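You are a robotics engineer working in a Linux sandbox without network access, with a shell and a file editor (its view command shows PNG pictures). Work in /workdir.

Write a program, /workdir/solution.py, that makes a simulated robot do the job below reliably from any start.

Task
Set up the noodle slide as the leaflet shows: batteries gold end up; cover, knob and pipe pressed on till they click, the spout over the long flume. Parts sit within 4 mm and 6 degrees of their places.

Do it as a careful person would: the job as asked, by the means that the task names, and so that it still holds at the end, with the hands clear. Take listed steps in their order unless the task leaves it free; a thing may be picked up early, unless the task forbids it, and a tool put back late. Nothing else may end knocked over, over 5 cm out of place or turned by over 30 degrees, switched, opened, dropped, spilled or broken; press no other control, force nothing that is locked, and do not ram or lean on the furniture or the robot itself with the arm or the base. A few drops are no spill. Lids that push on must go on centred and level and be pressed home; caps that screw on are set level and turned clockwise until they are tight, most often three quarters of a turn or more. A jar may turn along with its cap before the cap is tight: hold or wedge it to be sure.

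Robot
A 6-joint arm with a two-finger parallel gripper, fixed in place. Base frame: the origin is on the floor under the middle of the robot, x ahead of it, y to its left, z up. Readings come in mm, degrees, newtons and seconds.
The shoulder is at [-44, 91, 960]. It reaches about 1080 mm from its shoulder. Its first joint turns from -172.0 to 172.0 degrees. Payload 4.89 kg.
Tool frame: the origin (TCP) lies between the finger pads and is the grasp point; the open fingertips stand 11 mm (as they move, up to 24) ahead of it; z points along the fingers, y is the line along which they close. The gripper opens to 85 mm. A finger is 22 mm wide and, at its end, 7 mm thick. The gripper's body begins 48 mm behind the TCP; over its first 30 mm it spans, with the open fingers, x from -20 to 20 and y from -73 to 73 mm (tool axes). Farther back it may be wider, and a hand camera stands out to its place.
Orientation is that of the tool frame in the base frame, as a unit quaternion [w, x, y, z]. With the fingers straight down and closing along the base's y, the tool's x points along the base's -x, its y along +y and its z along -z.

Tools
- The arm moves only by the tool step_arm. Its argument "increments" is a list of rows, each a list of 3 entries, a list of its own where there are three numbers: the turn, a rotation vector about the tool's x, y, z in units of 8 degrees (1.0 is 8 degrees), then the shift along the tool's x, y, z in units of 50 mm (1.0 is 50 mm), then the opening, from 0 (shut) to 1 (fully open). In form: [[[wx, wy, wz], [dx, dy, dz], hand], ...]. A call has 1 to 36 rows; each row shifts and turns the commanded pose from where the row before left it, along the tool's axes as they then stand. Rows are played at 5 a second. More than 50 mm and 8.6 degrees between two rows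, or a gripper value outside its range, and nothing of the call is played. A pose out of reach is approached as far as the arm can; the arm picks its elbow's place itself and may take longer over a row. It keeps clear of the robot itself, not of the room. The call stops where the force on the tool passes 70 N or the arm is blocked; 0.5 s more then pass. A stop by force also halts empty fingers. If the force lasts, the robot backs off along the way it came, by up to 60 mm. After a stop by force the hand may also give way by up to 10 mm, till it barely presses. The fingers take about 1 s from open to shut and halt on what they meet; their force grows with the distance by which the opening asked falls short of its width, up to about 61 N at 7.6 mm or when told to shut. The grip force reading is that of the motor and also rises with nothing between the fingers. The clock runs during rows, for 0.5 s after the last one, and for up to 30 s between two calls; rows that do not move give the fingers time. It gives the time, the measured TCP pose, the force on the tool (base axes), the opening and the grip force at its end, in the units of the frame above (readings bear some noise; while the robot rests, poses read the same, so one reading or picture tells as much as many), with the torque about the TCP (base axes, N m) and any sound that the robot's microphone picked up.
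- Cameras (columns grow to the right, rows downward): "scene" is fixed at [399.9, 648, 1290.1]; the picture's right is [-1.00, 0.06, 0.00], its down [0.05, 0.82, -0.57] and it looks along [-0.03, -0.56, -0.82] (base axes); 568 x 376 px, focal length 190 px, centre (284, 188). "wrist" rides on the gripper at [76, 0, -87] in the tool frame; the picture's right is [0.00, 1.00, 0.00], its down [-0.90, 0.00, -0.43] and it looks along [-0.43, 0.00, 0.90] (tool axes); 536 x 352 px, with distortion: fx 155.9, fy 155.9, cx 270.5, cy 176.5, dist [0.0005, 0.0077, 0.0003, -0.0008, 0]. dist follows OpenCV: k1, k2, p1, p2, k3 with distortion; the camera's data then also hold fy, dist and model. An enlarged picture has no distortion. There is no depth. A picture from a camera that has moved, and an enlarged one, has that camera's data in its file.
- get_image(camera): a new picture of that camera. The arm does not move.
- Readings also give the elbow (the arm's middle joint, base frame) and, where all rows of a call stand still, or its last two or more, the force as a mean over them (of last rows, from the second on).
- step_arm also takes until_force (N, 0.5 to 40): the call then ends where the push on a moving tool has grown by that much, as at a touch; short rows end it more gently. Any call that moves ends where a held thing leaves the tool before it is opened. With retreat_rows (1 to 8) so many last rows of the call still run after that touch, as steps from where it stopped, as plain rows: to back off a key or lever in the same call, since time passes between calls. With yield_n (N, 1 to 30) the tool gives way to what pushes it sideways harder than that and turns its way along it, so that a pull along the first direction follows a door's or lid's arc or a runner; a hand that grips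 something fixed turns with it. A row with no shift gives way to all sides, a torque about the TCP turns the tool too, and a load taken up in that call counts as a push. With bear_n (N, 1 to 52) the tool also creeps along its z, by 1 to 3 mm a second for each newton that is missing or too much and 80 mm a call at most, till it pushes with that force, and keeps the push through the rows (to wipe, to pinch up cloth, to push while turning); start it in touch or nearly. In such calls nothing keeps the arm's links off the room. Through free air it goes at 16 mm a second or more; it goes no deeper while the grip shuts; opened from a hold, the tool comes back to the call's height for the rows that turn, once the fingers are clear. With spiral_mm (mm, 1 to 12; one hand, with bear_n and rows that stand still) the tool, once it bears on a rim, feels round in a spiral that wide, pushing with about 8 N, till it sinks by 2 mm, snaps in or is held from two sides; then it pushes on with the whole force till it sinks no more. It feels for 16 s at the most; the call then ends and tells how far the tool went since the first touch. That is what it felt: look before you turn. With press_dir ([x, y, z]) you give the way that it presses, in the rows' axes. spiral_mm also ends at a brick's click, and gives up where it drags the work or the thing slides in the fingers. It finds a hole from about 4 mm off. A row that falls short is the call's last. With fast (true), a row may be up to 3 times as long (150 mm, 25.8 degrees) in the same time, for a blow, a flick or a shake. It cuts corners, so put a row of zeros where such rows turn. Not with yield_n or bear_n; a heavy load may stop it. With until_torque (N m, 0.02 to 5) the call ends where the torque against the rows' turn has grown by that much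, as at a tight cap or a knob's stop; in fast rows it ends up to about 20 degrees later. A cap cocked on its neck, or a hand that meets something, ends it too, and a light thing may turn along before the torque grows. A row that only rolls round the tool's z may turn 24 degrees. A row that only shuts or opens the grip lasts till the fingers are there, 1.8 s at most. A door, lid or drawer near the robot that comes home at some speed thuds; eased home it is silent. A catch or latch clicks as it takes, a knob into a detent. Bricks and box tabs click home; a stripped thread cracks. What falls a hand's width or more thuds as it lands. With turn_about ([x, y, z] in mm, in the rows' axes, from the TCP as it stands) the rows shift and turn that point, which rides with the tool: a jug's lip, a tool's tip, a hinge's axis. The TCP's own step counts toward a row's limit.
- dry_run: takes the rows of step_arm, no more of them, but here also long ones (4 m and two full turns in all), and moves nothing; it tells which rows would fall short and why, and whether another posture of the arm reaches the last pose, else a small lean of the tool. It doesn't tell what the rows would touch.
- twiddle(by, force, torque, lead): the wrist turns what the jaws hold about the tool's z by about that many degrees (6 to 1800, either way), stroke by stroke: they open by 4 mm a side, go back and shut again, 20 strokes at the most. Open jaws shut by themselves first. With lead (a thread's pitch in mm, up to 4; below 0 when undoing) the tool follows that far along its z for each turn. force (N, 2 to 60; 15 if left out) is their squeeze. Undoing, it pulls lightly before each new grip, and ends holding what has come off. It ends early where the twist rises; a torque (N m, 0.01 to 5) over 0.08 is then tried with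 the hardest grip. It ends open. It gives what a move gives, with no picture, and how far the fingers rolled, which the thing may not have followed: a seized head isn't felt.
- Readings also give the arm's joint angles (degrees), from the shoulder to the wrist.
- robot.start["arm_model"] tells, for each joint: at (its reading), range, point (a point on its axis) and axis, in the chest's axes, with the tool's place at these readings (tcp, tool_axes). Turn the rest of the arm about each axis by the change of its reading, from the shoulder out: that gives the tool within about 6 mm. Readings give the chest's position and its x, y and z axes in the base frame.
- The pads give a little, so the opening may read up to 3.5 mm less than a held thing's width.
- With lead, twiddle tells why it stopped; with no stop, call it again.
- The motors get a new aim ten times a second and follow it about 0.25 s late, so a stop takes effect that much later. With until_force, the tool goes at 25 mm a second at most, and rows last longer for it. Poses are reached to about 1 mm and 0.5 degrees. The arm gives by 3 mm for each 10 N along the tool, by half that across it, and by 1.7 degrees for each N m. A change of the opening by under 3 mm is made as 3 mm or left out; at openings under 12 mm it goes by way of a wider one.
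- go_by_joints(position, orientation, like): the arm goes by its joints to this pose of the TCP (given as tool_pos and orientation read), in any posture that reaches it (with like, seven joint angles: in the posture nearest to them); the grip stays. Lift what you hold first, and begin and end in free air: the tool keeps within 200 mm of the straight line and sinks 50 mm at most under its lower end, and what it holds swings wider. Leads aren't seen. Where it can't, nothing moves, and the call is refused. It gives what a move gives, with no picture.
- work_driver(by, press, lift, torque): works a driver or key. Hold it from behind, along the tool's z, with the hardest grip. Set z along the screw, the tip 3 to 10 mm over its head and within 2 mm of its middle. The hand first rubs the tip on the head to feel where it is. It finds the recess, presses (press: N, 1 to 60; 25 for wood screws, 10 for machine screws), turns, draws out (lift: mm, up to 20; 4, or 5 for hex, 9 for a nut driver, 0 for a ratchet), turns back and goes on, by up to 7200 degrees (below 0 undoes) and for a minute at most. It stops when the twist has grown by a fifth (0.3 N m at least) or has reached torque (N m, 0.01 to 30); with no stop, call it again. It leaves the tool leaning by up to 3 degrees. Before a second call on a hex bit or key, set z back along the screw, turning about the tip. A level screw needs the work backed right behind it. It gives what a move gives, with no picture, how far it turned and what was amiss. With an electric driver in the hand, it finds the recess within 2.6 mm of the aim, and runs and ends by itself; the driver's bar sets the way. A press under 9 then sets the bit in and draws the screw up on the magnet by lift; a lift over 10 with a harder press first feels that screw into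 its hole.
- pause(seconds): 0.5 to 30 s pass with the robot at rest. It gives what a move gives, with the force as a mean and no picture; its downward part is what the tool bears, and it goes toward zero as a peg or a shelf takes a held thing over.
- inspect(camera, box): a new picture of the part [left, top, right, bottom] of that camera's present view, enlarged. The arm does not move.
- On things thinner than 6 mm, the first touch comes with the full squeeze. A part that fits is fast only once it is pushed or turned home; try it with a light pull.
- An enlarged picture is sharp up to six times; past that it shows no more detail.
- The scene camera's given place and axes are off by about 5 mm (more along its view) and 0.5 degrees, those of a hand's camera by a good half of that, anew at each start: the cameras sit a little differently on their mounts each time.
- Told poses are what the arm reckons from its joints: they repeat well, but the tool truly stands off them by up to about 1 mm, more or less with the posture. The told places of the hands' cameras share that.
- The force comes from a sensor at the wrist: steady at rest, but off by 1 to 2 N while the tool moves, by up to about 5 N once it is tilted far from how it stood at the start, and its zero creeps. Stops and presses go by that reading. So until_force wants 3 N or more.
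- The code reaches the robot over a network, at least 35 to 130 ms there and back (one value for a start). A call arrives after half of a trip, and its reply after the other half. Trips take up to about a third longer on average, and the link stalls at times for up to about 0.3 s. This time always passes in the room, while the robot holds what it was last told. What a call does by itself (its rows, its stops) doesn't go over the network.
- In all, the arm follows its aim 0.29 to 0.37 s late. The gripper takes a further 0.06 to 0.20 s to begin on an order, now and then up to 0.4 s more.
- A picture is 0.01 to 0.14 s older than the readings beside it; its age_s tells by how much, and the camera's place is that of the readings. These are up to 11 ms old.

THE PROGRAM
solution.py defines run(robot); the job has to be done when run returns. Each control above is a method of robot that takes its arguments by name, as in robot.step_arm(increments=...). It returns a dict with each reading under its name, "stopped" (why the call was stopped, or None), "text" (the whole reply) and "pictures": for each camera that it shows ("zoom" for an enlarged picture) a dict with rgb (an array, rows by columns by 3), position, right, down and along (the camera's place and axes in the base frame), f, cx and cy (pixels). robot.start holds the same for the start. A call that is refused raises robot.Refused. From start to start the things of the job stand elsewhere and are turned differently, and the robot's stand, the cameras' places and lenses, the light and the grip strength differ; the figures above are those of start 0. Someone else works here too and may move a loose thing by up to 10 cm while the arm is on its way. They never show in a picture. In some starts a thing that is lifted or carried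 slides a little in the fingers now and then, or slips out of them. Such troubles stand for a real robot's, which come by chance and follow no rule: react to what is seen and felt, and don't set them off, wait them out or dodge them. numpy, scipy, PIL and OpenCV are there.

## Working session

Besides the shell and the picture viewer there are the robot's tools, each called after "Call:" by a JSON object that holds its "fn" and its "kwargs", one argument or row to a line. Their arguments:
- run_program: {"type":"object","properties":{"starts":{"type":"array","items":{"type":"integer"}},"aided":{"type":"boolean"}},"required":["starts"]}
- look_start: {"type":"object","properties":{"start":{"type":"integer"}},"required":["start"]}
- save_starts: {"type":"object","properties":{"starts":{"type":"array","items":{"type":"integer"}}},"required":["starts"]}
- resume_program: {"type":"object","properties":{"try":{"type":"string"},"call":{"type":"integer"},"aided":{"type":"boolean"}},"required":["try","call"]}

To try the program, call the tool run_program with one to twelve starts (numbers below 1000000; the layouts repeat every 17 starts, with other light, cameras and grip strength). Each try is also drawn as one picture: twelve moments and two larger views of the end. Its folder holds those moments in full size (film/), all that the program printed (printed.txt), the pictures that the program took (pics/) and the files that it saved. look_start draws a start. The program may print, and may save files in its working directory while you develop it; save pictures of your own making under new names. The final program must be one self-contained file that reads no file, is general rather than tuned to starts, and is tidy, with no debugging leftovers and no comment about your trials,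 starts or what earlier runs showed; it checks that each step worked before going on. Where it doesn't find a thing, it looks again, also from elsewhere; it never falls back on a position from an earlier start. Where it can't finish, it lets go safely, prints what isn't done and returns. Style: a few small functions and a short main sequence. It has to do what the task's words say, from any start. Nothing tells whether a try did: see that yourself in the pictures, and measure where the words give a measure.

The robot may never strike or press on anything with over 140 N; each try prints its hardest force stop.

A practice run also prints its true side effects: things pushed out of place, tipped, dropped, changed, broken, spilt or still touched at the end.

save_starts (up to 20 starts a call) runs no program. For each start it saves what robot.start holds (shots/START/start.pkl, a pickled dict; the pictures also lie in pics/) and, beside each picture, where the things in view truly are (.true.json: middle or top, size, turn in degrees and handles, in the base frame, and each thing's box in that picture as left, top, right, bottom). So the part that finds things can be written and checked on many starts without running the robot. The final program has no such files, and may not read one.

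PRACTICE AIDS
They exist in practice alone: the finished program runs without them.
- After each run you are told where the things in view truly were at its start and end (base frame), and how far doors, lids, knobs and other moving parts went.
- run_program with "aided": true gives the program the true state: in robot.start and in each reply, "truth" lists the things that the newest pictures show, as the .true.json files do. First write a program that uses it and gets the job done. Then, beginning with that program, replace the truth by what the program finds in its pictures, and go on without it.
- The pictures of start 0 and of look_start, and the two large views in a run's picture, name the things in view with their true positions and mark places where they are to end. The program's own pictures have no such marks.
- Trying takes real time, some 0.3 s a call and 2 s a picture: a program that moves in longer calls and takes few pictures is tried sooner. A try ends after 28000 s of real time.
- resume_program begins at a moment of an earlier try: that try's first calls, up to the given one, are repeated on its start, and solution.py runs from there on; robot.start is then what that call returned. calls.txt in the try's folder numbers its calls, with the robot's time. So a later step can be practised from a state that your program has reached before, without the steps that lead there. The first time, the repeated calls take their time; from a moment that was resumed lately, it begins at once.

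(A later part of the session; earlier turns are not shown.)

```bash
cd /workdir && ls dev && wc -l dev/p*.py && cat dev/p1_space.py dev/p2_shapes.py
```

```text
cal.pkl
cal16.npy
collect.py
collect2.py
det.py
exp0.py
exp1.py
exp2.py
explib.py
gt.pkl
meas.py
meas_base.py
meas_fl.py
meas_parts.py
meas_parts2.py
mk.sh
mk_gt.py
motion0.py
off.py
p1_space.py
p2_shapes.py
p3_arm.py
p4_vision.py
p5_search.py
p6_robot.py
p7_look.py
p8_job.py
rep.py
sh.py
t_bias.py
t_board.py
t_c1.py
t_cal.py
t_chain.py
t_close.py
t_col.py
t_col2.py
t_d.py
t_gt.py
t_leaf.py
t_look.py
t_one.py
t_plan.py
t_plan2.py
t_prof.py
t_rev.py
t_rev2.py
t_search.py
t_show.py
t_survey.py
t_x.py
util.py
z_debug.py
   92 dev/p1_space.py
  239 dev/p2_shapes.py
   91 dev/p3_arm.py
  250 dev/p4_vision.py
  142 dev/p5_search.py
  197 dev/p6_robot.py
  242 dev/p7_look.py
  325 dev/p8_job.py
 1578 total
"""Sets up the noodle slide in the leaflet's order.

Every part is found by fitting its model to the hand camera's pictures, taken with a grasp that suits both where it
lies and where it goes, measured again in the fingers, seated by feel, and looked at once more in its place.
Lengths are in mm and angles in degrees. A pose is a 4 x 4 matrix in the robot's base frame.
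"""
from dataclasses import dataclass
from functools import cache, cached_property
from itertools import product, repeat

import cv2
import numpy as np
from scipy import ndimage
from scipy.linalg import block_diag
from scipy.spatial import KDTree
from scipy.spatial.transform import Rotation

# ---------------------------------------------------------------- poses

UP = np.array([0., 0., 1.])


class Trouble(Exception):
    """A step didn't go as planned."""


def pose(at=(0, 0, 0), turn=(0, 0, 0)):
    """The pose with this place and this rotation vector."""
    T = np.eye(4)
    T[:3, :3], T[:3, 3] = cv2.Rodrigues(np.radians(np.array(turn, float)))[0], at
    return T


def spin(angle):
    return pose(turn=(0, 0, angle))


def pitch(angle):
    return pose(turn=(0, angle, 0))


def inverse(T):
    back = np.eye(4)
    back[:3, :3], back[:3, 3] = T[:3, :3].T, -T[:3, 3] @ T[:3, :3]
    return back


def apply(T, points):
    return np.asarray(points, float) @ T[:3, :3].T + T[:3, 3]


def shifted(T, by):
    moved = T.copy()
    moved[:3, 3] += by
    return moved


def turned(T, turn, about):
    return pose(about, turn) @ shifted(T, -np.asarray(about))


def turn_of(T):
    return Rotation.from_matrix(T[:3, :3]).as_rotvec(degrees=True)


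def length(v):
    return np.linalg.norm(v, axis=-1)


def angle_between(a, b):
    return np.degrees(np.arctan2(length(np.cross(a, b)), np.dot(a, b)))


def tilt_of(T):
    return angle_between(T[:3, 2], UP)


def turn_onto(a, b):
    """The shortest turn that brings direction a onto direction b."""
    axis = np.cross(a, b)
    return axis / max(length(axis), 1e-9) * angle_between(a, b)


def heading(v):
    return np.degrees(np.arctan2(v[1], v[0]))


def wrapped(angle):
    return (angle + 180) % 360 - 180


DOWN = pitch(180)


# ---------------------------------------------------------------- models of the parts

GREY, WHITE, RED, GOLD, LIME, GREEN, BLUE, WOOD = COLOURS = range(8)


@dataclass
class Piece:
    """A surface through rings of corners; it faces outward where the rings run anticlockwise and rise."""
    rings: np.ndarray
    colour: int

    @property
    def corners(self):
        return self.rings.reshape(-1, 3)

    @property
    def faces(self):
        rings, n = self.rings.shape[:2]
        a = np.arange((rings - 1) * n)
        b = a - a % n + (a + 1) % n
        return np.r_[np.c_[a, b, b + n], np.c_[a, b + n, a + n]]


def lathe(colour, profile, at=np.eye(4), sides=24):
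    """A round piece from its profile of (radius, height)."""
    a = np.arange(sides) * 2 * np.pi / sides
    rings = [np.c_[np.cos(a), np.sin(a), np.ones(sides)] * (max(r, .01), max(r, .01), z) for r, z in profile]
    return Piece(apply(at, rings), colour)


def oblong(colour, profile, at=np.eye(4)):
    """A four-sided piece from its profile of (half length, half width, height)."""
    signs = np.array([(-1, -1, 1), (1, -1, 1), (1, 1, 1), (-1, 1, 1)])
    return Piece(apply(at, [signs * (max(x, .01), max(y, .01), z) for x, y, z in profile]), colour)


def block(colour, x, y, z):
    half = (x[1] - x[0]) / 2, (y[1] - y[0]) / 2
    profile = [(0, 0, z[0]), (*half, z[0]), (*half, z[1]), (0, 0, z[1])]
    return oblong(colour, profile, pose((np.mean(x), np.mean(y), 0)))


def peg(colour, x, y, radius, foot, top, bevel=1.):
    profile = [(radius, foot), (radius, top - bevel), (radius - bevel, top), (0, top)]
    return lathe(colour, profile, pose((x, y, 0)), 16)


def ring(x, y, inner, outer):
    return lathe(WHITE, [(outer, 16), (outer, 19.6), (inner, 19.6), (inner, 16)], pose((x, y, 0)), 48)


TROUGH = pose((0, 0, 48), (0, 6, 0))


def flume(colour, back, front, span):
    """A sloping half pipe, closed at the back, on two sockets that are span apart."""
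    a = np.linspace(0, np.pi, 11)
    arc = np.c_[-np.cos(a), -np.sin(a)]
    cuts = [(back, .01, .001), (back, 19, .001), (back + 4, 19, .001), (back + 4, 19, 16), (front, 19, 16),
            (front, 17.51, 17.49)]
    rings = [np.c_[np.full(22, x), np.r_[arc * outer, arc[::-1] * inner]] for x, outer, inner in cuts]
    feet = [lathe(colour, [(6.5, 0), (15, 0), (15, 14), (7, 30 - x * .105)], pose((x, 0, 0)), 20)
            for x in (-span / 2, span / 2)]
    return [Piece(apply(TROUGH, rings), colour), *feet]


def pillar(colour, height):
    body = lathe(colour, [(7, 0), (12, 0), (12, height), (0, height)])
    return [body, peg(colour, 0, 0, 5, height, height + 11, 2)]


class Shape:
    """A rigid model. Its origin is the middle of its foot and its z axis points up when it stands."""

    def __init__(self, pieces):
        self.pieces = pieces
        starts = np.cumsum([0] + [len(p.corners) for p in pieces])
        self.corners = np.vstack([p.corners for p in pieces])
        self.faces = np.vstack([p.faces + start for p, start in zip(pieces, starts)])
        self.face_colours = np.concatenate([np.full(len(p.faces), p.colour) for p in pieces])
        self.box = np.array([self.corners.min(0), self.corners.max(0)])
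        self.middle = self.box.mean(0)
        self.radius = length(self.corners - self.middle).max()

    @cached_property
    def edges(self):
        """The edges that can show as lines: their ends, their two faces, and whether they are creases."""
        a, b, c = self.corners[self.faces].transpose(1, 0, 2)
        normals = np.cross(b - a, c - a)
        normals /= np.maximum(length(normals), 1e-12)[:, None]
        beside = {}
        for face, (i, j, k) in enumerate(self.faces.tolist()):
            for ends in ((i, j), (j, k), (k, i)):
                beside.setdefault(tuple(sorted(ends)), []).append(face)
        ends, sides = np.array(list(beside)), np.array([(f[0], f[-1]) for f in beside.values()])
        flatness = np.where(sides[:, 0] == sides[:, 1], 0, (normals[sides[:, 0]] * normals[sides[:, 1]]).sum(1))
        keep = (flatness < .9999) & (length(self.corners[ends[:, 0]] - self.corners[ends[:, 1]]) > .3)
        return ends[keep], sides[keep], flatness[keep] < .8

    @cached_property
    def patches(self):
        """Equal patches that make up the surface: their middles, their areas as outward vectors, their colours."""
        corners, chance = self.corners[self.faces], np.random.default_rng(0)
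        areas = np.cross(corners[:, 1] - corners[:, 0], corners[:, 2] - corners[:, 0]) / 2
        size = length(areas).sum() / 300
        face = np.searchsorted(np.cumsum(length(areas)), (np.arange(300) + .5) * size)
        middles = (corners[face] * chance.dirichlet((1, 1, 1), 300)[..., None]).sum(1)
        return middles, areas[face] * size / length(areas[face])[:, None], self.face_colours[face]

    @cached_property
    def skin(self):
        """Points all over the surface, about 3 mm apart."""
        points = []
        for a, b, c in self.corners[self.faces]:
            n = int(max(length(b - a), length(c - b), length(a - c)) / 2) + 1
            u, v = np.array([(i, j) for i in range(n + 1) for j in range(n + 1 - i)]).T / n
            points.append(a + u[:, None] * (b - a) + v[:, None] * (c - a))
        points = np.vstack(points)
        return points[np.unique(np.round(points / 2.5), axis=0, return_index=True)[1]]


BOARD_THICKNESS, PLATE, HOUSING = 12, 16, 56
WELLS = [(-149.5, 26), (-118.5, 26)]
LIGHT_PEGS = [(46, 20.6), (108.4, 62.2)]
DARK_PEGS = [(-60, 75), (45, 75)]
CUP_RINGS = [(60, -72), (132, -72)]
BASIN_RING, SHAFT, OUTLET = (-40, -45), (140, 0), (-145, 78)

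BOARD = Shape([block(WOOD, (-440, 440), (-165, 165), (-BOARD_THICKNESS, 0))])
LEAFLET = Shape([block(WHITE, (-214, 214), (0, 4), (-14, 292))])
BASE = Shape([block(GREY, (-170, 170), (-110, 110), (2, PLATE)), block(GREY, (-168, -100), (4, 104), (PLATE, HOUSING)),
              *[lathe(GREY, [(13.75, HOUSING), (0, HOUSING)], pose((*xy, 0))) for xy in WELLS],
              *[peg(LIME, *xy, 6, PLATE, 33, 1.5) for xy in LIGHT_PEGS],
              *[peg(GREEN, *xy, 6, PLATE, 33, 1.5) for xy in DARK_PEGS],
              peg(WHITE, *OUTLET, 6, HOUSING, 68), peg(WHITE, *SHAFT, 3, PLATE, 25.5, .7),
              ring(*BASIN_RING, 47.1, 51.1), *[ring(*xy, 24.1, 28.1) for xy in CUP_RINGS]])
BATTERY = Shape([lathe(BLUE, [(0, 0), (13, 0), (13, 33)]), lathe(GOLD, [(13, 33), (13, 47.7), (0, 47.7)])])
KNOB = Shape([lathe(RED, [(0, 8), (3.8, 8), (3.8, 0), (13, 0), (13, 16), (11, 18), (0, 18)])])
COVER = Shape([oblong(WHITE, [(0, 0, 22.6), (30, 15, 22.6), (30, 15, 0), (33, 18, 0), (33, 18, 25.6), (0, 0, 25.6)])])
BASIN = Shape([lathe(GOLD, [(0, 0), (45, 0), (45, 5.5), (60, 20), (60, 48), (57, 48), (57, 21), (42, 6), (0, 6)],
                     sides=40)])
STRAINER = Shape([lathe(WHITE, [(0, 0), (48.4, 0), (55, 21.6), (61.2, 21.6), (61.2, 24.5), (52.5, 24.5), (48.8, 2.4),
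                                (0, 2.4)], sides=40), peg(WHITE, 0, 0, 8, 2.4, 36, 2)])
SHORT_PILLAR, TALL_PILLAR = Shape(pillar(LIME, 48)), Shape(pillar(GREEN, 105))
SHORT_FLUME, LONG_FLUME = Shape(flume(LIME, -84, 113, 75)), Shape(flume(GREEN, -106, 132, 105))
PIPE = Shape([lathe(GOLD, [(7, 0), (18, 0), (18, 12), (11, 12)]), lathe(GOLD, [(11, 12), (11, 150), (0, 150)]),
              lathe(GOLD, [(7, 10), (7, 53.5), (0, 53.5)], pose((0, 0, 142), (0, 95, 0)), 16)])
CUP = Shape([lathe(BLUE, [(0, 0), (23, 0), (27.6, 46)], sides=32), lathe(WHITE, [(27.2, 46), (20.5, 4), (0, 4)], sides=32)])


# ---------------------------------------------------------------- the kinds of parts, and the leaflet's steps

ANY_TURN, HALF_TURNS, ONE_WAY = range(0, 360, 10), (0, 180), (0,)


@dataclass
class Pinch:
    """A place to grip: the fingers close along the frame's y and their tips pass its origin by depth. Unless it is
    exact, they may also slant or go less deep."""
    frame: np.ndarray
    width: float
    depth: float
    cost: float = 0
    is_exact: bool = False


def pinches(point, width, depth, turns=ANY_TURN, cost=0):
    return [Pinch(pose(point) @ spin(turn), width, depth, cost) for turn in turns]


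def flume_pinches(span):
    """Across the trough; for a flume that lies far off or has fallen over, also round a wall's curve or on a foot."""
    found = [pinch for x in (-span / 2, span / 2) for pinch in pinches((x, 0, 7), 30, 7, (90, 270), 6)]
    for x in (13, -20, 46, -50, 76):
        found += pinches((x, 0, 44 - .105 * x), 38, 12, HALF_TURNS, abs(x - 13) / 12)
        for side, cant, turn in product(HALF_TURNS, (25, 40), HALF_TURNS):
            canted = pose(turn=(-cant, 0, 0))
            rim, depth = 16 * canted[1, 1:3]
            wall = TROUGH @ pose((x, 0, 0)) @ spin(side) @ canted @ pose((0, (19 + rim) / 2, 0)) @ spin(turn)
            found.append(Pinch(wall, 19 - rim, depth - .7, 4 + abs(x - 13) / 12, is_exact=True))
    return found


@dataclass(eq=False)
class Kind:
    """Spins are the turns about z that leave a part the same, lies are the (tilt, roll) at which it may rest, and
    lead is how far it goes down into its seat."""
    name: str
    shape: Shape
    colours: tuple
    spins: tuple
    lies: list
    pinches: list
    lead: float
    clicks: bool = False
    squeeze: float = 10


ROUND_LIES = [(0, 0), (20, 0), (90, 0), (180, 0)]
FLUME_LIES = [(0, 0), (85, 90), (85, -90), (180, 0)]
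KINDS = {kind.name: kind for kind in [
    Kind("basin", BASIN, (GOLD,), ANY_TURN, [(0, 0), (180, 0)],
         [Pinch(spin(turn) @ p.frame, 3, 12) for turn in ANY_TURN for p in pinches((0, 58.5, 40), 3, 12, HALF_TURNS)], 4),
    Kind("strainer", STRAINER, (WHITE,), ANY_TURN, [(0, 0), (170, 0)], pinches((0, 0, 26), 16, 12), 25),
    Kind("long flume", LONG_FLUME, (GREEN,), ONE_WAY, FLUME_LIES, flume_pinches(105), 11),
    Kind("short flume", SHORT_FLUME, (LIME,), ONE_WAY, FLUME_LIES, flume_pinches(75), 11),
    Kind("pipe", PIPE, (GOLD,), ONE_WAY, [(0, 0), *product([90], range(0, 360, 30))],
         [p for z in (125, 100, 75, 50) for p in pinches((0, 0, z), 22, 8, cost=(125 - z) / 60)], 12, clicks=True),
    Kind("tall pillar", TALL_PILLAR, (GREEN,), ANY_TURN, [(0, 0), (90, 0)],
         pinches((0, 0, 90), 24, 10) + pinches((0, 0, 60), 24, 10, cost=1), 17),
    Kind("short pillar", SHORT_PILLAR, (LIME,), ANY_TURN, [(0, 0), (90, 0)], pinches((0, 0, 38), 24, 10), 17),
    Kind("battery", BATTERY, (GOLD, BLUE), ANY_TURN, ROUND_LIES, pinches((0, 0, 40), 26, 5) + pinches((0, 0, 12), 26, 5, cost=3), 30),
    Kind("cup", CUP, (BLUE,), ANY_TURN, ROUND_LIES, pinches((0, 0, 42), 56, 12) + pinches((0, 0, 12), 49, 8, cost=3), 4,
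         squeeze=6),
    Kind("knob", KNOB, (RED,), ANY_TURN, ROUND_LIES,
         [p for z, cost in ((11, 0), (15, 2), (4, 3)) for p in pinches((0, 0, z), 26, 6, cost=cost)], 10, clicks=True),
    Kind("cover", COVER, (WHITE,), HALF_TURNS, [(0, 0), *product([20], (0, 45, 90, 135)), (90, 0), (90, 90), (180, 0)],
         [p for z, cost in ((16, 0), (8, 3)) for width, turns in ((36, HALF_TURNS), (66, (90, 270)))
          for p in pinches((0, 0, z), width, 8, turns, cost + 2 * (width > 36))], 20, clicks=True)]}


def flume_seat(pegs, height):
    closed, opened = np.array(pegs)
    return pose((*(closed + opened) / 2, PLATE + height)) @ spin(heading(opened - closed))


STEPS = [*[("battery", pose((*xy, 26))) for xy in WELLS],
         ("cover", pose((*np.mean(WELLS, 0), HOUSING))),
         ("knob", pose((*SHAFT, PLATE))),
         ("basin", pose((*BASIN_RING, PLATE))),
         ("strainer", pose((*BASIN_RING, 42))),
         *[("short pillar", pose((*xy, PLATE))) for xy in LIGHT_PEGS],
         *[("tall pillar", pose((*xy, PLATE))) for xy in DARK_PEGS],
         ("short flume", flume_seat(LIGHT_PEGS[::-1], 48)),
         ("long flume", flume_seat(DARK_PEGS, 105)),
         ("pipe", pose((*OUTLET, HOUSING))),
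         *[("cup", pose((*xy, PLATE))) for xy in CUP_RINGS]]
```

```bash
cd /workdir && cat dev/p8_job.py
```

```text
# ---------------------------------------------------------------- choosing grasps and places

HOVER = 50


@dataclass
class Grasp:
    """Hold is the tool's pose in the part's frame, and slant its angle to the part's axis."""
    hold: np.ndarray
    width: float
    slant: float
    cost: float


@cache
def grasps(kind):
    found = []
    for pinch in kind.pinches:
        for slant, share in [(0, 1)] if pinch.is_exact else product(range(-135, 136, 15), (1, .5, .1)):
            hold = backed(pinch.frame @ pitch(slant) @ DOWN, fingertip(pinch.width) - pinch.depth * share)
            found.append(Grasp(hold, pinch.width, round(lean_of(hold)), pinch.cost + 4 * (1 - share)))
    return found


class Planner:
    """Weighs grasps and places for one part while nothing moves. A cost is infinite where the hand doesn't fit."""

    def __init__(self, room, part):
        self.room, self.part, self.rooms = room, part, {}

    def room_at(self, tool, width):
        """The cost of coming to a pose with open fingers, or of leaving it, and the best opening for that."""
        key = (tool.round(2) + 0).tobytes(), width
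        if key not in self.rooms:
            options = [(np.inf, width)]
            if reachable(tool) and reachable(backed(tool, HOVER)):
                for play in (10, 6, 3.5):
                    opening = min(width + 2 * play, FULL_OPENING)
                    stages = [(0, opening), (0, width), (HOVER / 2, opening), (HOVER, opening)]
                    gap = min(self.room.hand_clearance(backed(tool, back), w, self.part) for back, w in stages)
                    if gap > 1.2:
                        options.append((.3 * (10 - play) + max(0, 7 - gap) ** 2 / 6 + (roll_of(tool) / 130) ** 2, opening))
                    if gap > 7 or gap < -8:
                        break
            self.rooms[key] = min(options)
        return self.rooms[key]

    def fits_hand(self, grasp):
        skin = apply(inverse(grasp.hold), self.part.kind.shape.skin)
        stages = [(0, grasp.width + 5), (0, grasp.width + 20), (15, grasp.width + 12), (30, grasp.width + 12)]
        return all(gap_between(skin + UP * back, hand_boxes(min(w, FULL_OPENING))) > .5 for back, w in stages)

    @cached_property
    def seats(self):
        return [self.room.base @ self.part.seat @ spin(turn) for turn in self.part.kind.spins]

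    @cached_property
    def free_spots(self):
        """Points on the board with room round them, the roomy, near and handy ones first."""
        room, near = self.room, self.part.middle if self.part.hold is None else self.room.arm.tool[:3, 3]
        half = min(self.part.kind.shape.box[1, 0], 55)
        spots = apply(room.board, [(x, y, 0) for x in range(-400, 401, 40) for y in range(-120, 121, 30)
                                   if max(abs(x) - 440, abs(y) - 165) < -half - 20])
        others = KDTree(np.vstack([apply(T, shape.skin)[:, :2] for shape, T in room.things(self.part)]))
        gaps = others.query(spots[:, :2])[0] - half
        awkward = np.maximum(abs(length((spots - WAIST)[:, :2]) - 610) - 130, 0)
        order = np.argsort(length(spots - near) / 100 - np.minimum(gaps, 60) / 20 + awkward / 25)
        return spots[order[gaps[order] > 12]]

    def to_seat(self, hold, width):
        """The cost, goal and opening for seating the part with this hold."""
        if lean_of(self.seats[0] @ hold) > 33:
            return np.inf, None, width
        lift = UP * (self.part.kind.lead + 15)
        goals = [goal for goal in self.seats if reachable(shifted(goal @ hold, lift))]
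        options = [(*self.room_at(goal @ hold, width), goal) for goal in goals]
        cost, opening, goal = min(options, key=lambda option: option[0], default=(np.inf, width, None))
        return cost, goal, opening

    def can_stand_up(self, goal, hold, width):
        """Whether the hand could come to a part that lies at the goal from halfway between its top and above."""
        tool = goal @ hold
        tool = turned(tool, turn_onto(tool[:3, 2], -UP - goal[:3, 2]), apply(tool, UP * 15))
        return self.room_at(backed(tool, 12), width)[0] < np.inf

    def to_spot(self, hold, width):
        """The same for a free spot, where the part stands upright if the hold allows that, and else lies."""
        shape, attitude, lies = self.part.kind.shape, np.eye(4), lean_of(hold) > 80
        if lies:
            attitude = min((pose(turn=hold[:3, 1] * turn) for turn in (-90, 90)), key=lambda T: lean_of(T @ hold))
            heights = apply(attitude, shape.corners)[:, 2]
            if np.ptp(heights) > 75:
                return np.inf, None, width
            attitude = shifted(attitude, -UP * heights.min())
        outward = heading(-attitude[:3, 2] if lies else hold[:3, 2])
        for rank, spot in enumerate(self.free_spots[:30]):
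            for turn in (0, 30, -30, 60, -60, 90, -90, 135, -135, 180):
                goal = pose(spot) @ spin(heading(spot - WAIST) - outward + turn) @ attitude
                above = shifted(goal, UP * 20)
                if reachable(above @ hold) and self.room.clearance(above, shape.box[None], self.part) > 12:
                    cost, opening = self.room_at(goal @ hold, width)
                    if cost < 6 + rank / 5 and (not lies or self.can_stand_up(goal, hold, width)):
                        return cost + rank / 20, goal, opening
        return np.inf, None, width

    def best_grasp(self, options, onward):
        """The cheapest of the (cost, grasp) options together with what follows it, and its opening."""
        best, tried = (np.inf, None, None), 0
        for cost, grasp in sorted(options, key=lambda option: option[0]):
            if cost >= best[0] or tried > (40 if best[1] else 150):
                break
            extra, opening = self.room_at(self.part.pose @ grasp.hold, grasp.width)
            if cost + extra < best[0] and self.fits_hand(grasp):
                tried += 1
                total = cost + extra + onward(grasp.hold, grasp.width)[0]
                best = min(best, (total, grasp, opening), key=lambda option: option[0])
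        return best[1:]

    def grasp(self):
        """A grasp that can seat the part, or else one that can set it down better, and its opening."""
        every = grasps(self.part.kind)
        leans = lean_of(self.part.pose @ np.array([grasp.hold for grasp in every]))
        handy = [(grasp, lean) for grasp, lean in zip(every, leans) if lean < 58]
        grasp, opening = self.best_grasp([(g.cost + (lean / 15) ** 2 + g.slant / 4, g) for g, lean in handy
                                          if g.slant <= 30], self.to_seat)
        if grasp is None:
            grasp, opening = self.best_grasp([(g.cost + (lean / 25) ** 2 + (g.slant / 25) ** 2 + 15 * (g.slant > 80), g)
                                              for g, lean in handy], self.to_spot)
        if grasp is None:
            raise Trouble(f"no room to grip the {self.part.kind.name}")
        return grasp, opening


# ---------------------------------------------------------------- handling

def pick(room, part):
    arm, kind = room.arm, part.kind
    grasp, arm.asked = Planner(room, part).grasp()
    room.travel(backed(part.pose @ grasp.hold, HOVER))
    views = [arm.view(part.middle, kind.shape.radius + 15)]
    found = fitted(kind.shape, part.pose, views, room.screens(part), 4, (3, 3, .1, .1, .1, 3))
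    if found.share < SURE or length(apply(found.pose, kind.shape.middle) - part.middle) > 4:
        raise Trouble(f"the {kind.name} has moved")
    part.pose = found.pose
    tool = part.pose @ grasp.hold
    arm.move(backed(tool, HOVER - 10))
    opening = arm.asked
    if not arm.feel(tool, 6, 5):
        arm.grip(grasp.width - kind.squeeze)
        if abs(arm.opening - grasp.width + 1) < 3.5:
            part.pose, part.hold, part.has_clicked, part.seatings = None, inverse(part.pose) @ arm.tool, False, 0
            return
    withdraw(arm, opening)
    raise Trouble(f"the fingers missed the {kind.name}")


def withdraw(arm, opening):
    arm.grip(opening)
    arm.move(backed(arm.tool, HOVER), stride=12)


def measure_hold(room, part):
    """Measures how the part lies in the fingers, between which it can slide and swing."""
    arm, shape = room.arm, part.kind.shape
    expected, screens = arm.tool @ inverse(part.hold), room.screens(part)
    views = [arm.view(apply(expected, shape.middle), shape.radius + 15)]
    options = views, screens, 6, (3, .5, 3, .5, 2, .5), arm.tool[:3, :3]
    found = fitted(shape, expected, *options)
    if found.share < .65:
        pads, across, along = apply(arm.tool, (0, 0, 12)), arm.tool[:3, 1], arm.tool[:3, 2]
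        starts = [shifted(turned(expected, across * swing, pads), along * slide)
                  for swing in (-24, -12, -5, 0, 5, 12, 24) for slide in (0, 7)]
        other = max((fitted(shape, T, *options) for T in starts), key=lambda found: found.worth)
        found = other if other.share > found.share + .08 else found
    if found.share > SURE:
        part.hold = inverse(found.pose) @ arm.tool
    return found.share > SURE


def lower(room, part, goal, lead):
    """Lowers the held part onto its goal, feeling round if it meets a rim. Tells whether it got there."""
    arm = room.arm

    def height():
        return (arm.tool @ inverse(part.hold))[2, 3] - goal[2, 3] - 2 * part.kind.clicks

    arm.move(shifted(goal @ part.hold, UP * (lead + 8)))
    arm.feel(shifted(goal @ part.hold, UP * -6))
    if 2 < height() < lead - 5:
        arm.feel(shifted(goal @ part.hold, UP * -6), 6)
    if lead and height() > 2.5:
        arm.feel_round()
    return height() < 3.5


def release(room, part, opening):
    part.pose, part.hold = room.arm.tool @ inverse(part.hold), None
    withdraw(room.arm, opening)


def deliver(room, part, may_seat):
    """Takes the held part to its seat, or to a free spot if it has to be gripped anew."""
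    arm, goal, is_seat = room.arm, None, False
    for _ in range(4):
        planner, hovered = Planner(room, part), goal
        cost, goal, opening = planner.to_seat(part.hold, arm.opening) if may_seat else (np.inf, None, 0)
        is_seat = cost < np.inf
        if not is_seat:
            cost, goal, opening = planner.to_spot(part.hold, arm.opening)
        if cost == np.inf:
            raise Trouble(f"no room to set the {part.kind.name} down")
        if hovered is not None and length(goal[:3, 3] - hovered[:3, 3]) < 60:
            break
        room.carry(shifted(goal @ part.hold, UP * (part.kind.lead * is_seat + 20)))
        if not measure_hold(room, part):
            raise Trouble(f"the {part.kind.name} isn't to be seen in the fingers")
        if is_seat and not check_base(room, [arm.view(goal[:3, 3], 130)]):
            may_seat = False
    clicks, above = arm.clicks, arm.tool
    if not lower(room, part, goal, part.kind.lead * is_seat):
        arm.move(above, stride=10)
        raise Trouble(f"the {part.kind.name} doesn't go down into its place")
    part.has_clicked = is_seat and arm.clicks > clicks
    release(room, part, opening)


def press_home(room, part):
    """Presses on the part with the shut fingers, harder and harder and with no push to the side, till it clicks."""
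    arm = room.arm
    top = apply(part.pose, UP * part.kind.shape.corners[:, 2].max())
    tools = [pose(top + UP * fingertip(0)) @ spin(turn) @ DOWN for turn in range(0, 360, 30)]
    tool = max(filter(reachable, tools), key=lambda T: room.hand_clearance(T, 0, part) - abs(roll_of(T)) / 50)
    arm.grip(0)
    room.travel(backed(tool, 25))
    arm.move(backed(tool, 6))
    unloaded, clicks = arm.force, arm.clicks
    arm.feel(backed(tool, -4))
    for push in range(8, 62, 4):
        arm.rest()
        if arm.clicks > clicks:
            break
        excess = arm.force - unloaded - UP * push
        arm.play([shifted(arm.tool, np.clip(excess * (.1, .1, .25), -2.5, 2.5))])
    arm.move(backed(tool, 45), stride=8)
    part.has_clicked = arm.clicks > clicks


def recover(room):
    """After a trouble: notes a part that has left the fingers."""
    arm, part = room.arm, room.held
    if part:
        arm.rest()
        is_pinched = any(abs(arm.opening - pinch.width + 1) < 3.5 for pinch in part.kind.pinches)
        if not (is_pinched and (arm.opening > 8 or measure_hold(room, part))):
            part.lose(arm.tool[:3, 3].copy())
            withdraw(arm, arm.opening + 20)


def let_go(room):
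    """Sets a held part down on a free spot or, failing that, right where it is."""
    try:
        if room.held:
            deliver(room, room.held, may_seat=False)
    except Trouble:
        recover(room)
        if room.held:
            room.arm.feel(shifted(room.arm.tool, UP * -300))
            release(room, room.held, room.arm.opening + 20)


def choose(room, name, seat, turn):
    """The part for a seat: one that is on it already, or else those of its kind in turn."""
    find_lost(room)
    spare = sorted((p for p in room.parts if p.kind.name == name and p not in room.installed), key=lambda p: p.middle[0])
    near = [p for p in spare if length((p.middle - (room.base @ seat)[:3, 3])[:2]) < 25]
    part = near[0] if near else spare[turn % len(spare)]
    part.seat = seat
    return part


def install(room, name, seat):
    """Does one step of the leaflet, and repeats what went wrong till the part is seen in its seat."""
    troubles = 0
    for _ in range(24):
        part = room.held or choose(room, name, seat, troubles // 3)
        try:
            if room.held:
                part.seatings += 1
                deliver(room, part, may_seat=part.seatings <= 2)
                continue
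            locate(room, part, troubles)
            if is_seated(room, part) and part.kind.clicks and not part.has_clicked:
                press_home(room, part)
                if part.has_clicked:
                    continue
            elif is_seated(room, part):
                return room.installed.append(part)
            pick(room, part)
        except Trouble as trouble:
            print(f"{name}: {trouble}")
            troubles += 1
            recover(room)
    raise Trouble(f"the {name} couldn't be put in its place")


def open_steps(room):
    return [(name, seat) for name, seat in STEPS if not any(part.seat is seat for part in room.installed)]


def run(robot):
    room = Room(robot)
    try:
        calibrate(room)
        for _ in range(2 * len(STEPS)):
            if not open_steps(room):
                review(room)
            if not open_steps(room):
                return print("The noodle slide is set up.")
            install(room, *open_steps(room)[0])
        raise Trouble("parts keep leaving their places")
    except Trouble as trouble:
        print(f"Stopped, as {trouble}. Not done: {', '.join(name for name, _ in open_steps(room))}.")
        let_go(room)
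```

```bash
cd /workdir && cat dev/p3_arm.py dev/p6_robot.py
```

```text
# ---------------------------------------------------------------- the arm's shape and reach

FULL_OPENING = 85.
CAMERA = pose((76, 0, -87)) @ pitch(-25.5) @ spin(90)
WAIST, SIDE_STEP, ARM_SPAN, WRIST_STEP, HAND_LENGTH = np.array([60., 0., 960.]), 134., 817., 100., 242.


def fingertip(opening):
    """How far the fingertips stand ahead of the TCP."""
    return 24 - 57.15 * (1 - np.sqrt(1 - (opening / 114.3 - .105) ** 2))


def finger_boxes(opening):
    """Boxes round the fingers and their links, as (low corner, high corner) in the tool's frame."""
    y, z = opening / 2, fingertip(opening)
    wide = max(y + 32, 70)
    one = np.array([[(-11, y, z - 38), (11, y + 7.5, z)],
                    [(-9, y + 7, z - 40), (9, y + 14.5, z - 5)],
                    [(-14, y + 1, z - 56), (14, y + 22, z - 32)],
                    [(-19, y - 4, z - 58), (19, y + 33, z - 39)],
                    [(-19, y, -48), (19, (y + 33 + wide) / 2, z - 52)],
                    [(-20, 0, -90), (20, wide + 2, -48)]])
    return np.r_[one, np.sort(one * (1, -1, 1), axis=1)]


def hand_boxes(opening):
    """Boxes round the whole hand with its camera."""
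    body = [[(-57, -24, -125), (0, 24, -76)], [(0, -16, -125), (100, 16, -76)], [(-40, -40, -290), (40, 40, -86)]]
    return np.r_[finger_boxes(opening), body]


def box_corners(boxes):
    return np.array([list(product(*box.T)) for box in boxes])


def wrist(tool):
    """For a pose of the tool: the wrist's three joints, the direction of the arm's pitch axes, and the roll."""
    centre = tool[:3, 3] - HAND_LENGTH * tool[:3, 2]
    out = centre - WAIST
    waist = np.arctan2(out[1], out[0]) - np.arcsin(min(1, SIDE_STEP / length(out[:2])))
    side = np.array([-np.sin(waist), np.cos(waist), 0])
    back = np.cross(side, tool[:3, 2])
    back /= length(back)
    joints = np.array([centre, centre + WRIST_STEP * back, centre + WRIST_STEP * back - SIDE_STEP * side])
    return joints, side, heading((back @ tool[:3, 0], -back @ tool[:3, 1]))


def roll_of(tool):
    return wrist(tool)[2]


def lean_of(tool):
    return np.degrees(np.arccos(np.clip(-tool[..., 2, 2], -1, 1)))


def reachable(tool, spare=12):
    joints, side, roll = wrist(tool)
    inboard = length(joints[:, :2] - WAIST[:2]).min()
    return (length(joints[2] - WAIST) < ARM_SPAN - spare and inboard > 180 + spare and abs(roll) < 172 - spare
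            and abs(side @ tool[:3, 2]) < .85 - spare / 200)


def within_reach(tool):
    """The pose, shifted toward the robot or away from it as far as the arm needs."""
    outward = spin(heading(tool[:3, 3] - WAIST))[:3, 0]
    nearest_first = (shifted(tool, outward * shift) for shift in sorted(range(-300, 301, 10), key=abs))
    return next((T for T in nearest_first if reachable(T, 4)), tool)


def backed(tool, distance):
    return tool @ pose((0, 0, -distance))


def lean_and_yaw(tool):
    """The tool's orientation as a lean from straight down and a yaw that doesn't pass the last joint's stop."""
    lean = turn_onto(-UP, tool[:3, 2])
    yaw = heading(-(pose(turn=-lean) @ tool)[:3, 0])
    _, side, roll = wrist(tool)
    expected = heading(side) - 90 - roll
    return lean, expected + wrapped(yaw - expected)


def way(start, end, stride=30., swing=6.):
    """Poses along the straight way between two poses of the tool."""
    (lean0, yaw0), (lean1, yaw1) = lean_and_yaw(start), lean_and_yaw(end)
    shift = end[:3, 3] - start[:3, 3]
    steps = int(max(length(shift) / stride, (length(lean1 - lean0) + abs(yaw1 - yaw0)) / swing)) + 1
    return [pose(start[:3, 3] + s * shift, lean0 + s * (lean1 - lean0)) @ spin(yaw0 + s * (yaw1 - yaw0)) @ DOWN
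            for s in np.arange(1, steps + 1) / steps]


# ---------------------------------------------------------------- the robot's controls

class Arm:
    """The robot's controls in terms of poses, with its newest readings."""

    def __init__(self, robot):
        self.robot, self.asked, self.clicks = robot, FULL_OPENING, 0
        self.lens = robot.start["pictures"]["wrist"]
        self.mount, self.cast = np.eye(4), None
        self.note(robot.start)

    def note(self, reply):
        w, x, y, z = reply["orientation"]
        self.tool = pose(reply["tool_pos"], Rotation.from_quat([x, y, z, w]).as_rotvec(degrees=True))
        self.opening, self.force = reply["gripper_width"], np.array(reply.get("mean force", reply["force"]))
        self.clicks += "snap" in str(reply.get("heard"))

    def play(self, poses, **options):
        """Goes through the poses. Tells why the robot stopped, if it did."""
        steps = [inverse(a) @ b for a, b in zip([self.tool, *poses], poses)]
        rows = [[(turn_of(step) / 8).tolist(), (step[:3, 3] / 50).tolist(), self.asked / FULL_OPENING] for step in steps]
        for first in range(0, len(rows), 36):
            try:
                reply = self.robot.step_arm(increments=rows[first:first + 36], **options)
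            except self.robot.Refused as refusal:
                raise Trouble(f"a move was refused: {refusal}") from refusal
            self.note(reply)
            if reply["stopped"]:
                return reply["stopped"]
        return None

    def move(self, *goals, stride=45):
        """Goes through free air by way of the goals, and comes to rest at the last."""
        for _ in range(3):
            poses = [T for a, b in zip([self.tool, *goals], goals) for T in way(a, b, stride, 8)]
            stop = self.play(poses + poses[-1:] * 2)
            if stop:
                raise Trouble(f"the arm {stop}")
            goals = goals[-1:]
            off = length(self.tool[:3, 3] - goals[0][:3, 3])
            if off < 2:
                return
        if off > 6:
            raise Trouble("the arm fell short of its pose")

    def feel(self, goal, force=4, stride=2):
        """Creeps to the goal or till it touches something. Tells whether it did."""
        stop = self.play(way(self.tool, goal, stride), until_force=force)
        if stop and "the force on the tool changed" not in stop:
            raise Trouble(f"the arm {stop}")
        return bool(stop)

    def feel_round(self):
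        """Bears down lightly and circles till what the hand holds sinks in."""
        self.play([self.tool] * 3, bear_n=10, spiral_mm=4, press_dir=(-UP @ self.tool[:3, :3]).tolist())

    def grip(self, opening):
        self.asked = float(np.clip(opening, 0, FULL_OPENING))
        self.play([self.tool])

    def rest(self):
        self.play([self.tool] * 2)

    def view(self, point, half):
        """A picture that reaches at least half to each side of the point, as far as the camera allows."""
        whole = np.array(self.lens["rgb"].shape[1::-1])
        local = apply(inverse(self.tool @ CAMERA), point)
        zoom = self.lens["f"] / max(local[2], 20)
        size = whole / 2 * np.clip(2 * half * zoom / whole[1], 1 / 6, 1)
        centre = np.clip(local[:2] * zoom + (self.lens["cx"], self.lens["cy"]), size, whole - size)
        box = np.r_[centre - size, centre + size].clip(0, np.tile(whole, 2)).tolist()
        picture = self.robot.inspect(camera="wrist", box=box)["pictures"]["zoom"]
        if self.cast is None:
            self.cast = colour_cast(picture["rgb"])
        return View(picture, self.tool, self.opening, self.mount, self.cast)


# ---------------------------------------------------------------- what is where

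# In the board's frame: the table, the board, the side wall, the leaflets at the back, and the room that parts take up.
FURNITURE = np.array([[(-1500, -205, -800), (700, 900, -BOARD_THICKNESS)], [(-440, -165, -50), (440, 165, 0)],
                      [(650, -1500, -800), (900, 900, 1500)], [(-450, 375, -50), (450, 900, 290)]])
PARTS_SPACE = np.array([[(-640, -250, -BOARD_THICKNESS), (520, 220, 158)]])
LEAFLET_PLACE, LEAFLET_STAND = pose((0, 184, 0), (-30, 0, 0)), np.array([[(-216, 0, -20), (216, 250, 295)]])
LATTICE = np.array(list(product(np.linspace(0, 1, 4), np.linspace(0, 1, 3), np.linspace(0, 1, 8))))


def gap_between(points, boxes, limit=30.):
    """How far the points keep off the boxes, up to the limit."""
    points, boxes = np.array(points.T, np.float32, order="C"), boxes[..., None].astype(np.float32)
    near = points[:, ((points > boxes.min((0, 1)) - limit) & (points < boxes.max((0, 1)) + limit)).all(0)].copy("C")
    return float(np.maximum(boxes[:, 0] - near, near - boxes[:, 1]).max(1).min(initial=limit))


@dataclass(eq=False)
class Part:
    """A part lies at its pose or is held, with hold as the tool's pose in its frame. With neither it is lost, and
    was last known to be near its trace."""
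    kind: Kind
    pose: np.ndarray = None
    hold: np.ndarray = None
    trace: np.ndarray = None
    seat: np.ndarray = None
    has_clicked: bool = False
    seatings: int = 0

    @property
    def middle(self):
        return apply(self.pose, self.kind.shape.middle)

    def lose(self, trace):
        self.pose, self.hold, self.trace = None, None, trace


class Room:
    """The robot and all that it knows of its surroundings."""

    def __init__(self, robot):
        self.arm = Arm(robot)
        self.parts = [Part(kind) for kind in KINDS.values() for name, _ in STEPS if name == kind.name]
        self.installed = []
        self.base = self.board = None

    @property
    def held(self):
        return next((part for part in self.parts if part.hold is not None), None)

    @property
    def lost(self):
        return [part for part in self.parts if part.pose is None and part.hold is None]

    def shift_base(self, T):
        for part in self.installed:
            part.pose = T @ inverse(self.base) @ part.pose
        self.base = T

    def things(self, but=None):
        found = [(part.kind.shape, part.pose) for part in self.parts if part.pose is not None and part is not but]
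        return found + [(BASE, self.base)] * (but is not BASE and self.base is not None)

    def screens(self, but=None, colours=COLOURS):
        """The triangles of all things but one."""
        things = self.things(but) + [(LEAFLET, self.board @ LEAFLET_PLACE)]
        if self.held and self.held is not but:
            things.append((self.held.kind.shape, self.arm.tool @ inverse(self.held.hold)))
        return np.vstack([apply(T, shape.corners)[shape.faces[np.isin(shape.face_colours, colours)]] for shape, T in things])

    def clearance(self, T, boxes, but=None):
        """How far boxes, given in the frame T, keep off the furniture and all things but one."""
        points = apply(T, (boxes[:, :1] + LATTICE * (boxes[:, 1:] - boxes[:, :1])).reshape(-1, 3))
        solid = np.r_[FURNITURE, PARTS_SPACE] if self.lost else FURNITURE
        gaps = [gap_between(apply(inverse(self.board), points), solid),
                gap_between(apply(inverse(self.board @ LEAFLET_PLACE), points), LEAFLET_STAND)]
        for shape, at in self.things(but):
            local = inverse(T) @ at
            if gap_between(apply(local, [shape.middle]), boxes, 500) < shape.radius + 30:
                gaps.append(gap_between(apply(local, shape.skin), boxes))
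        return min(gaps)

    def hand_clearance(self, tool, opening, but=None):
        joints = apply(inverse(tool), wrist(tool)[0])
        return self.clearance(tool, np.r_[hand_boxes(opening), np.stack([joints - 58, joints + 58], 1)], but)

    def load_clearance(self, tool):
        own = self.clearance(tool @ inverse(self.held.hold), self.held.kind.shape.box[None])
        return min(own, self.hand_clearance(tool, self.arm.opening))

    def travel(self, goal):
        """Takes the empty hand to the goal on the lowest straight way that is clear."""
        start, opening = self.arm.tool, max(self.arm.opening, self.arm.asked)
        for height in min(start[2, 3], goal[2, 3]) + np.arange(0, 400, 20):
            first, last = (shifted(T, UP * max(0, height - T[2, 3])) for T in (start, goal))
            route = [within_reach(T) for T in [first, *way(first, last)]]
            if all(self.hand_clearance(T, opening) > 18 for T in route):
                return self.arm.move(route[0], *route, route[-1], goal)
        raise Trouble("no clear way for the hand")

    def carry(self, goal):
        """Takes the held part to the goal gently, keeping close over whatever lies on the way."""
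        line = [self.arm.tool, *way(self.arm.tool, goal, 15, 4)]
        ends, stations = (line[0][2, 3], goal[2, 3]), np.arange(len(line))
        heights = np.r_[ends[0], np.full(len(line) - 2, min(ends)), ends[1]]

        @cache
        def at(station, height):
            tool = within_reach(shifted(line[station], UP * (height - line[station][2, 3])))
            return tool, self.load_clearance(tool)

        for _ in range(100):
            heights = (heights - 15 * abs(stations[:, None] - stations)).max(1)
            route, gaps = zip(*map(at, stations, heights))
            if min(gaps) > 14:
                return self.arm.move(*route, goal, stride=22)
            heights += [(gap <= 14) * (18 - gap) for gap in gaps]
        raise Trouble(f"no clear way for the {self.held.kind.name}")
```

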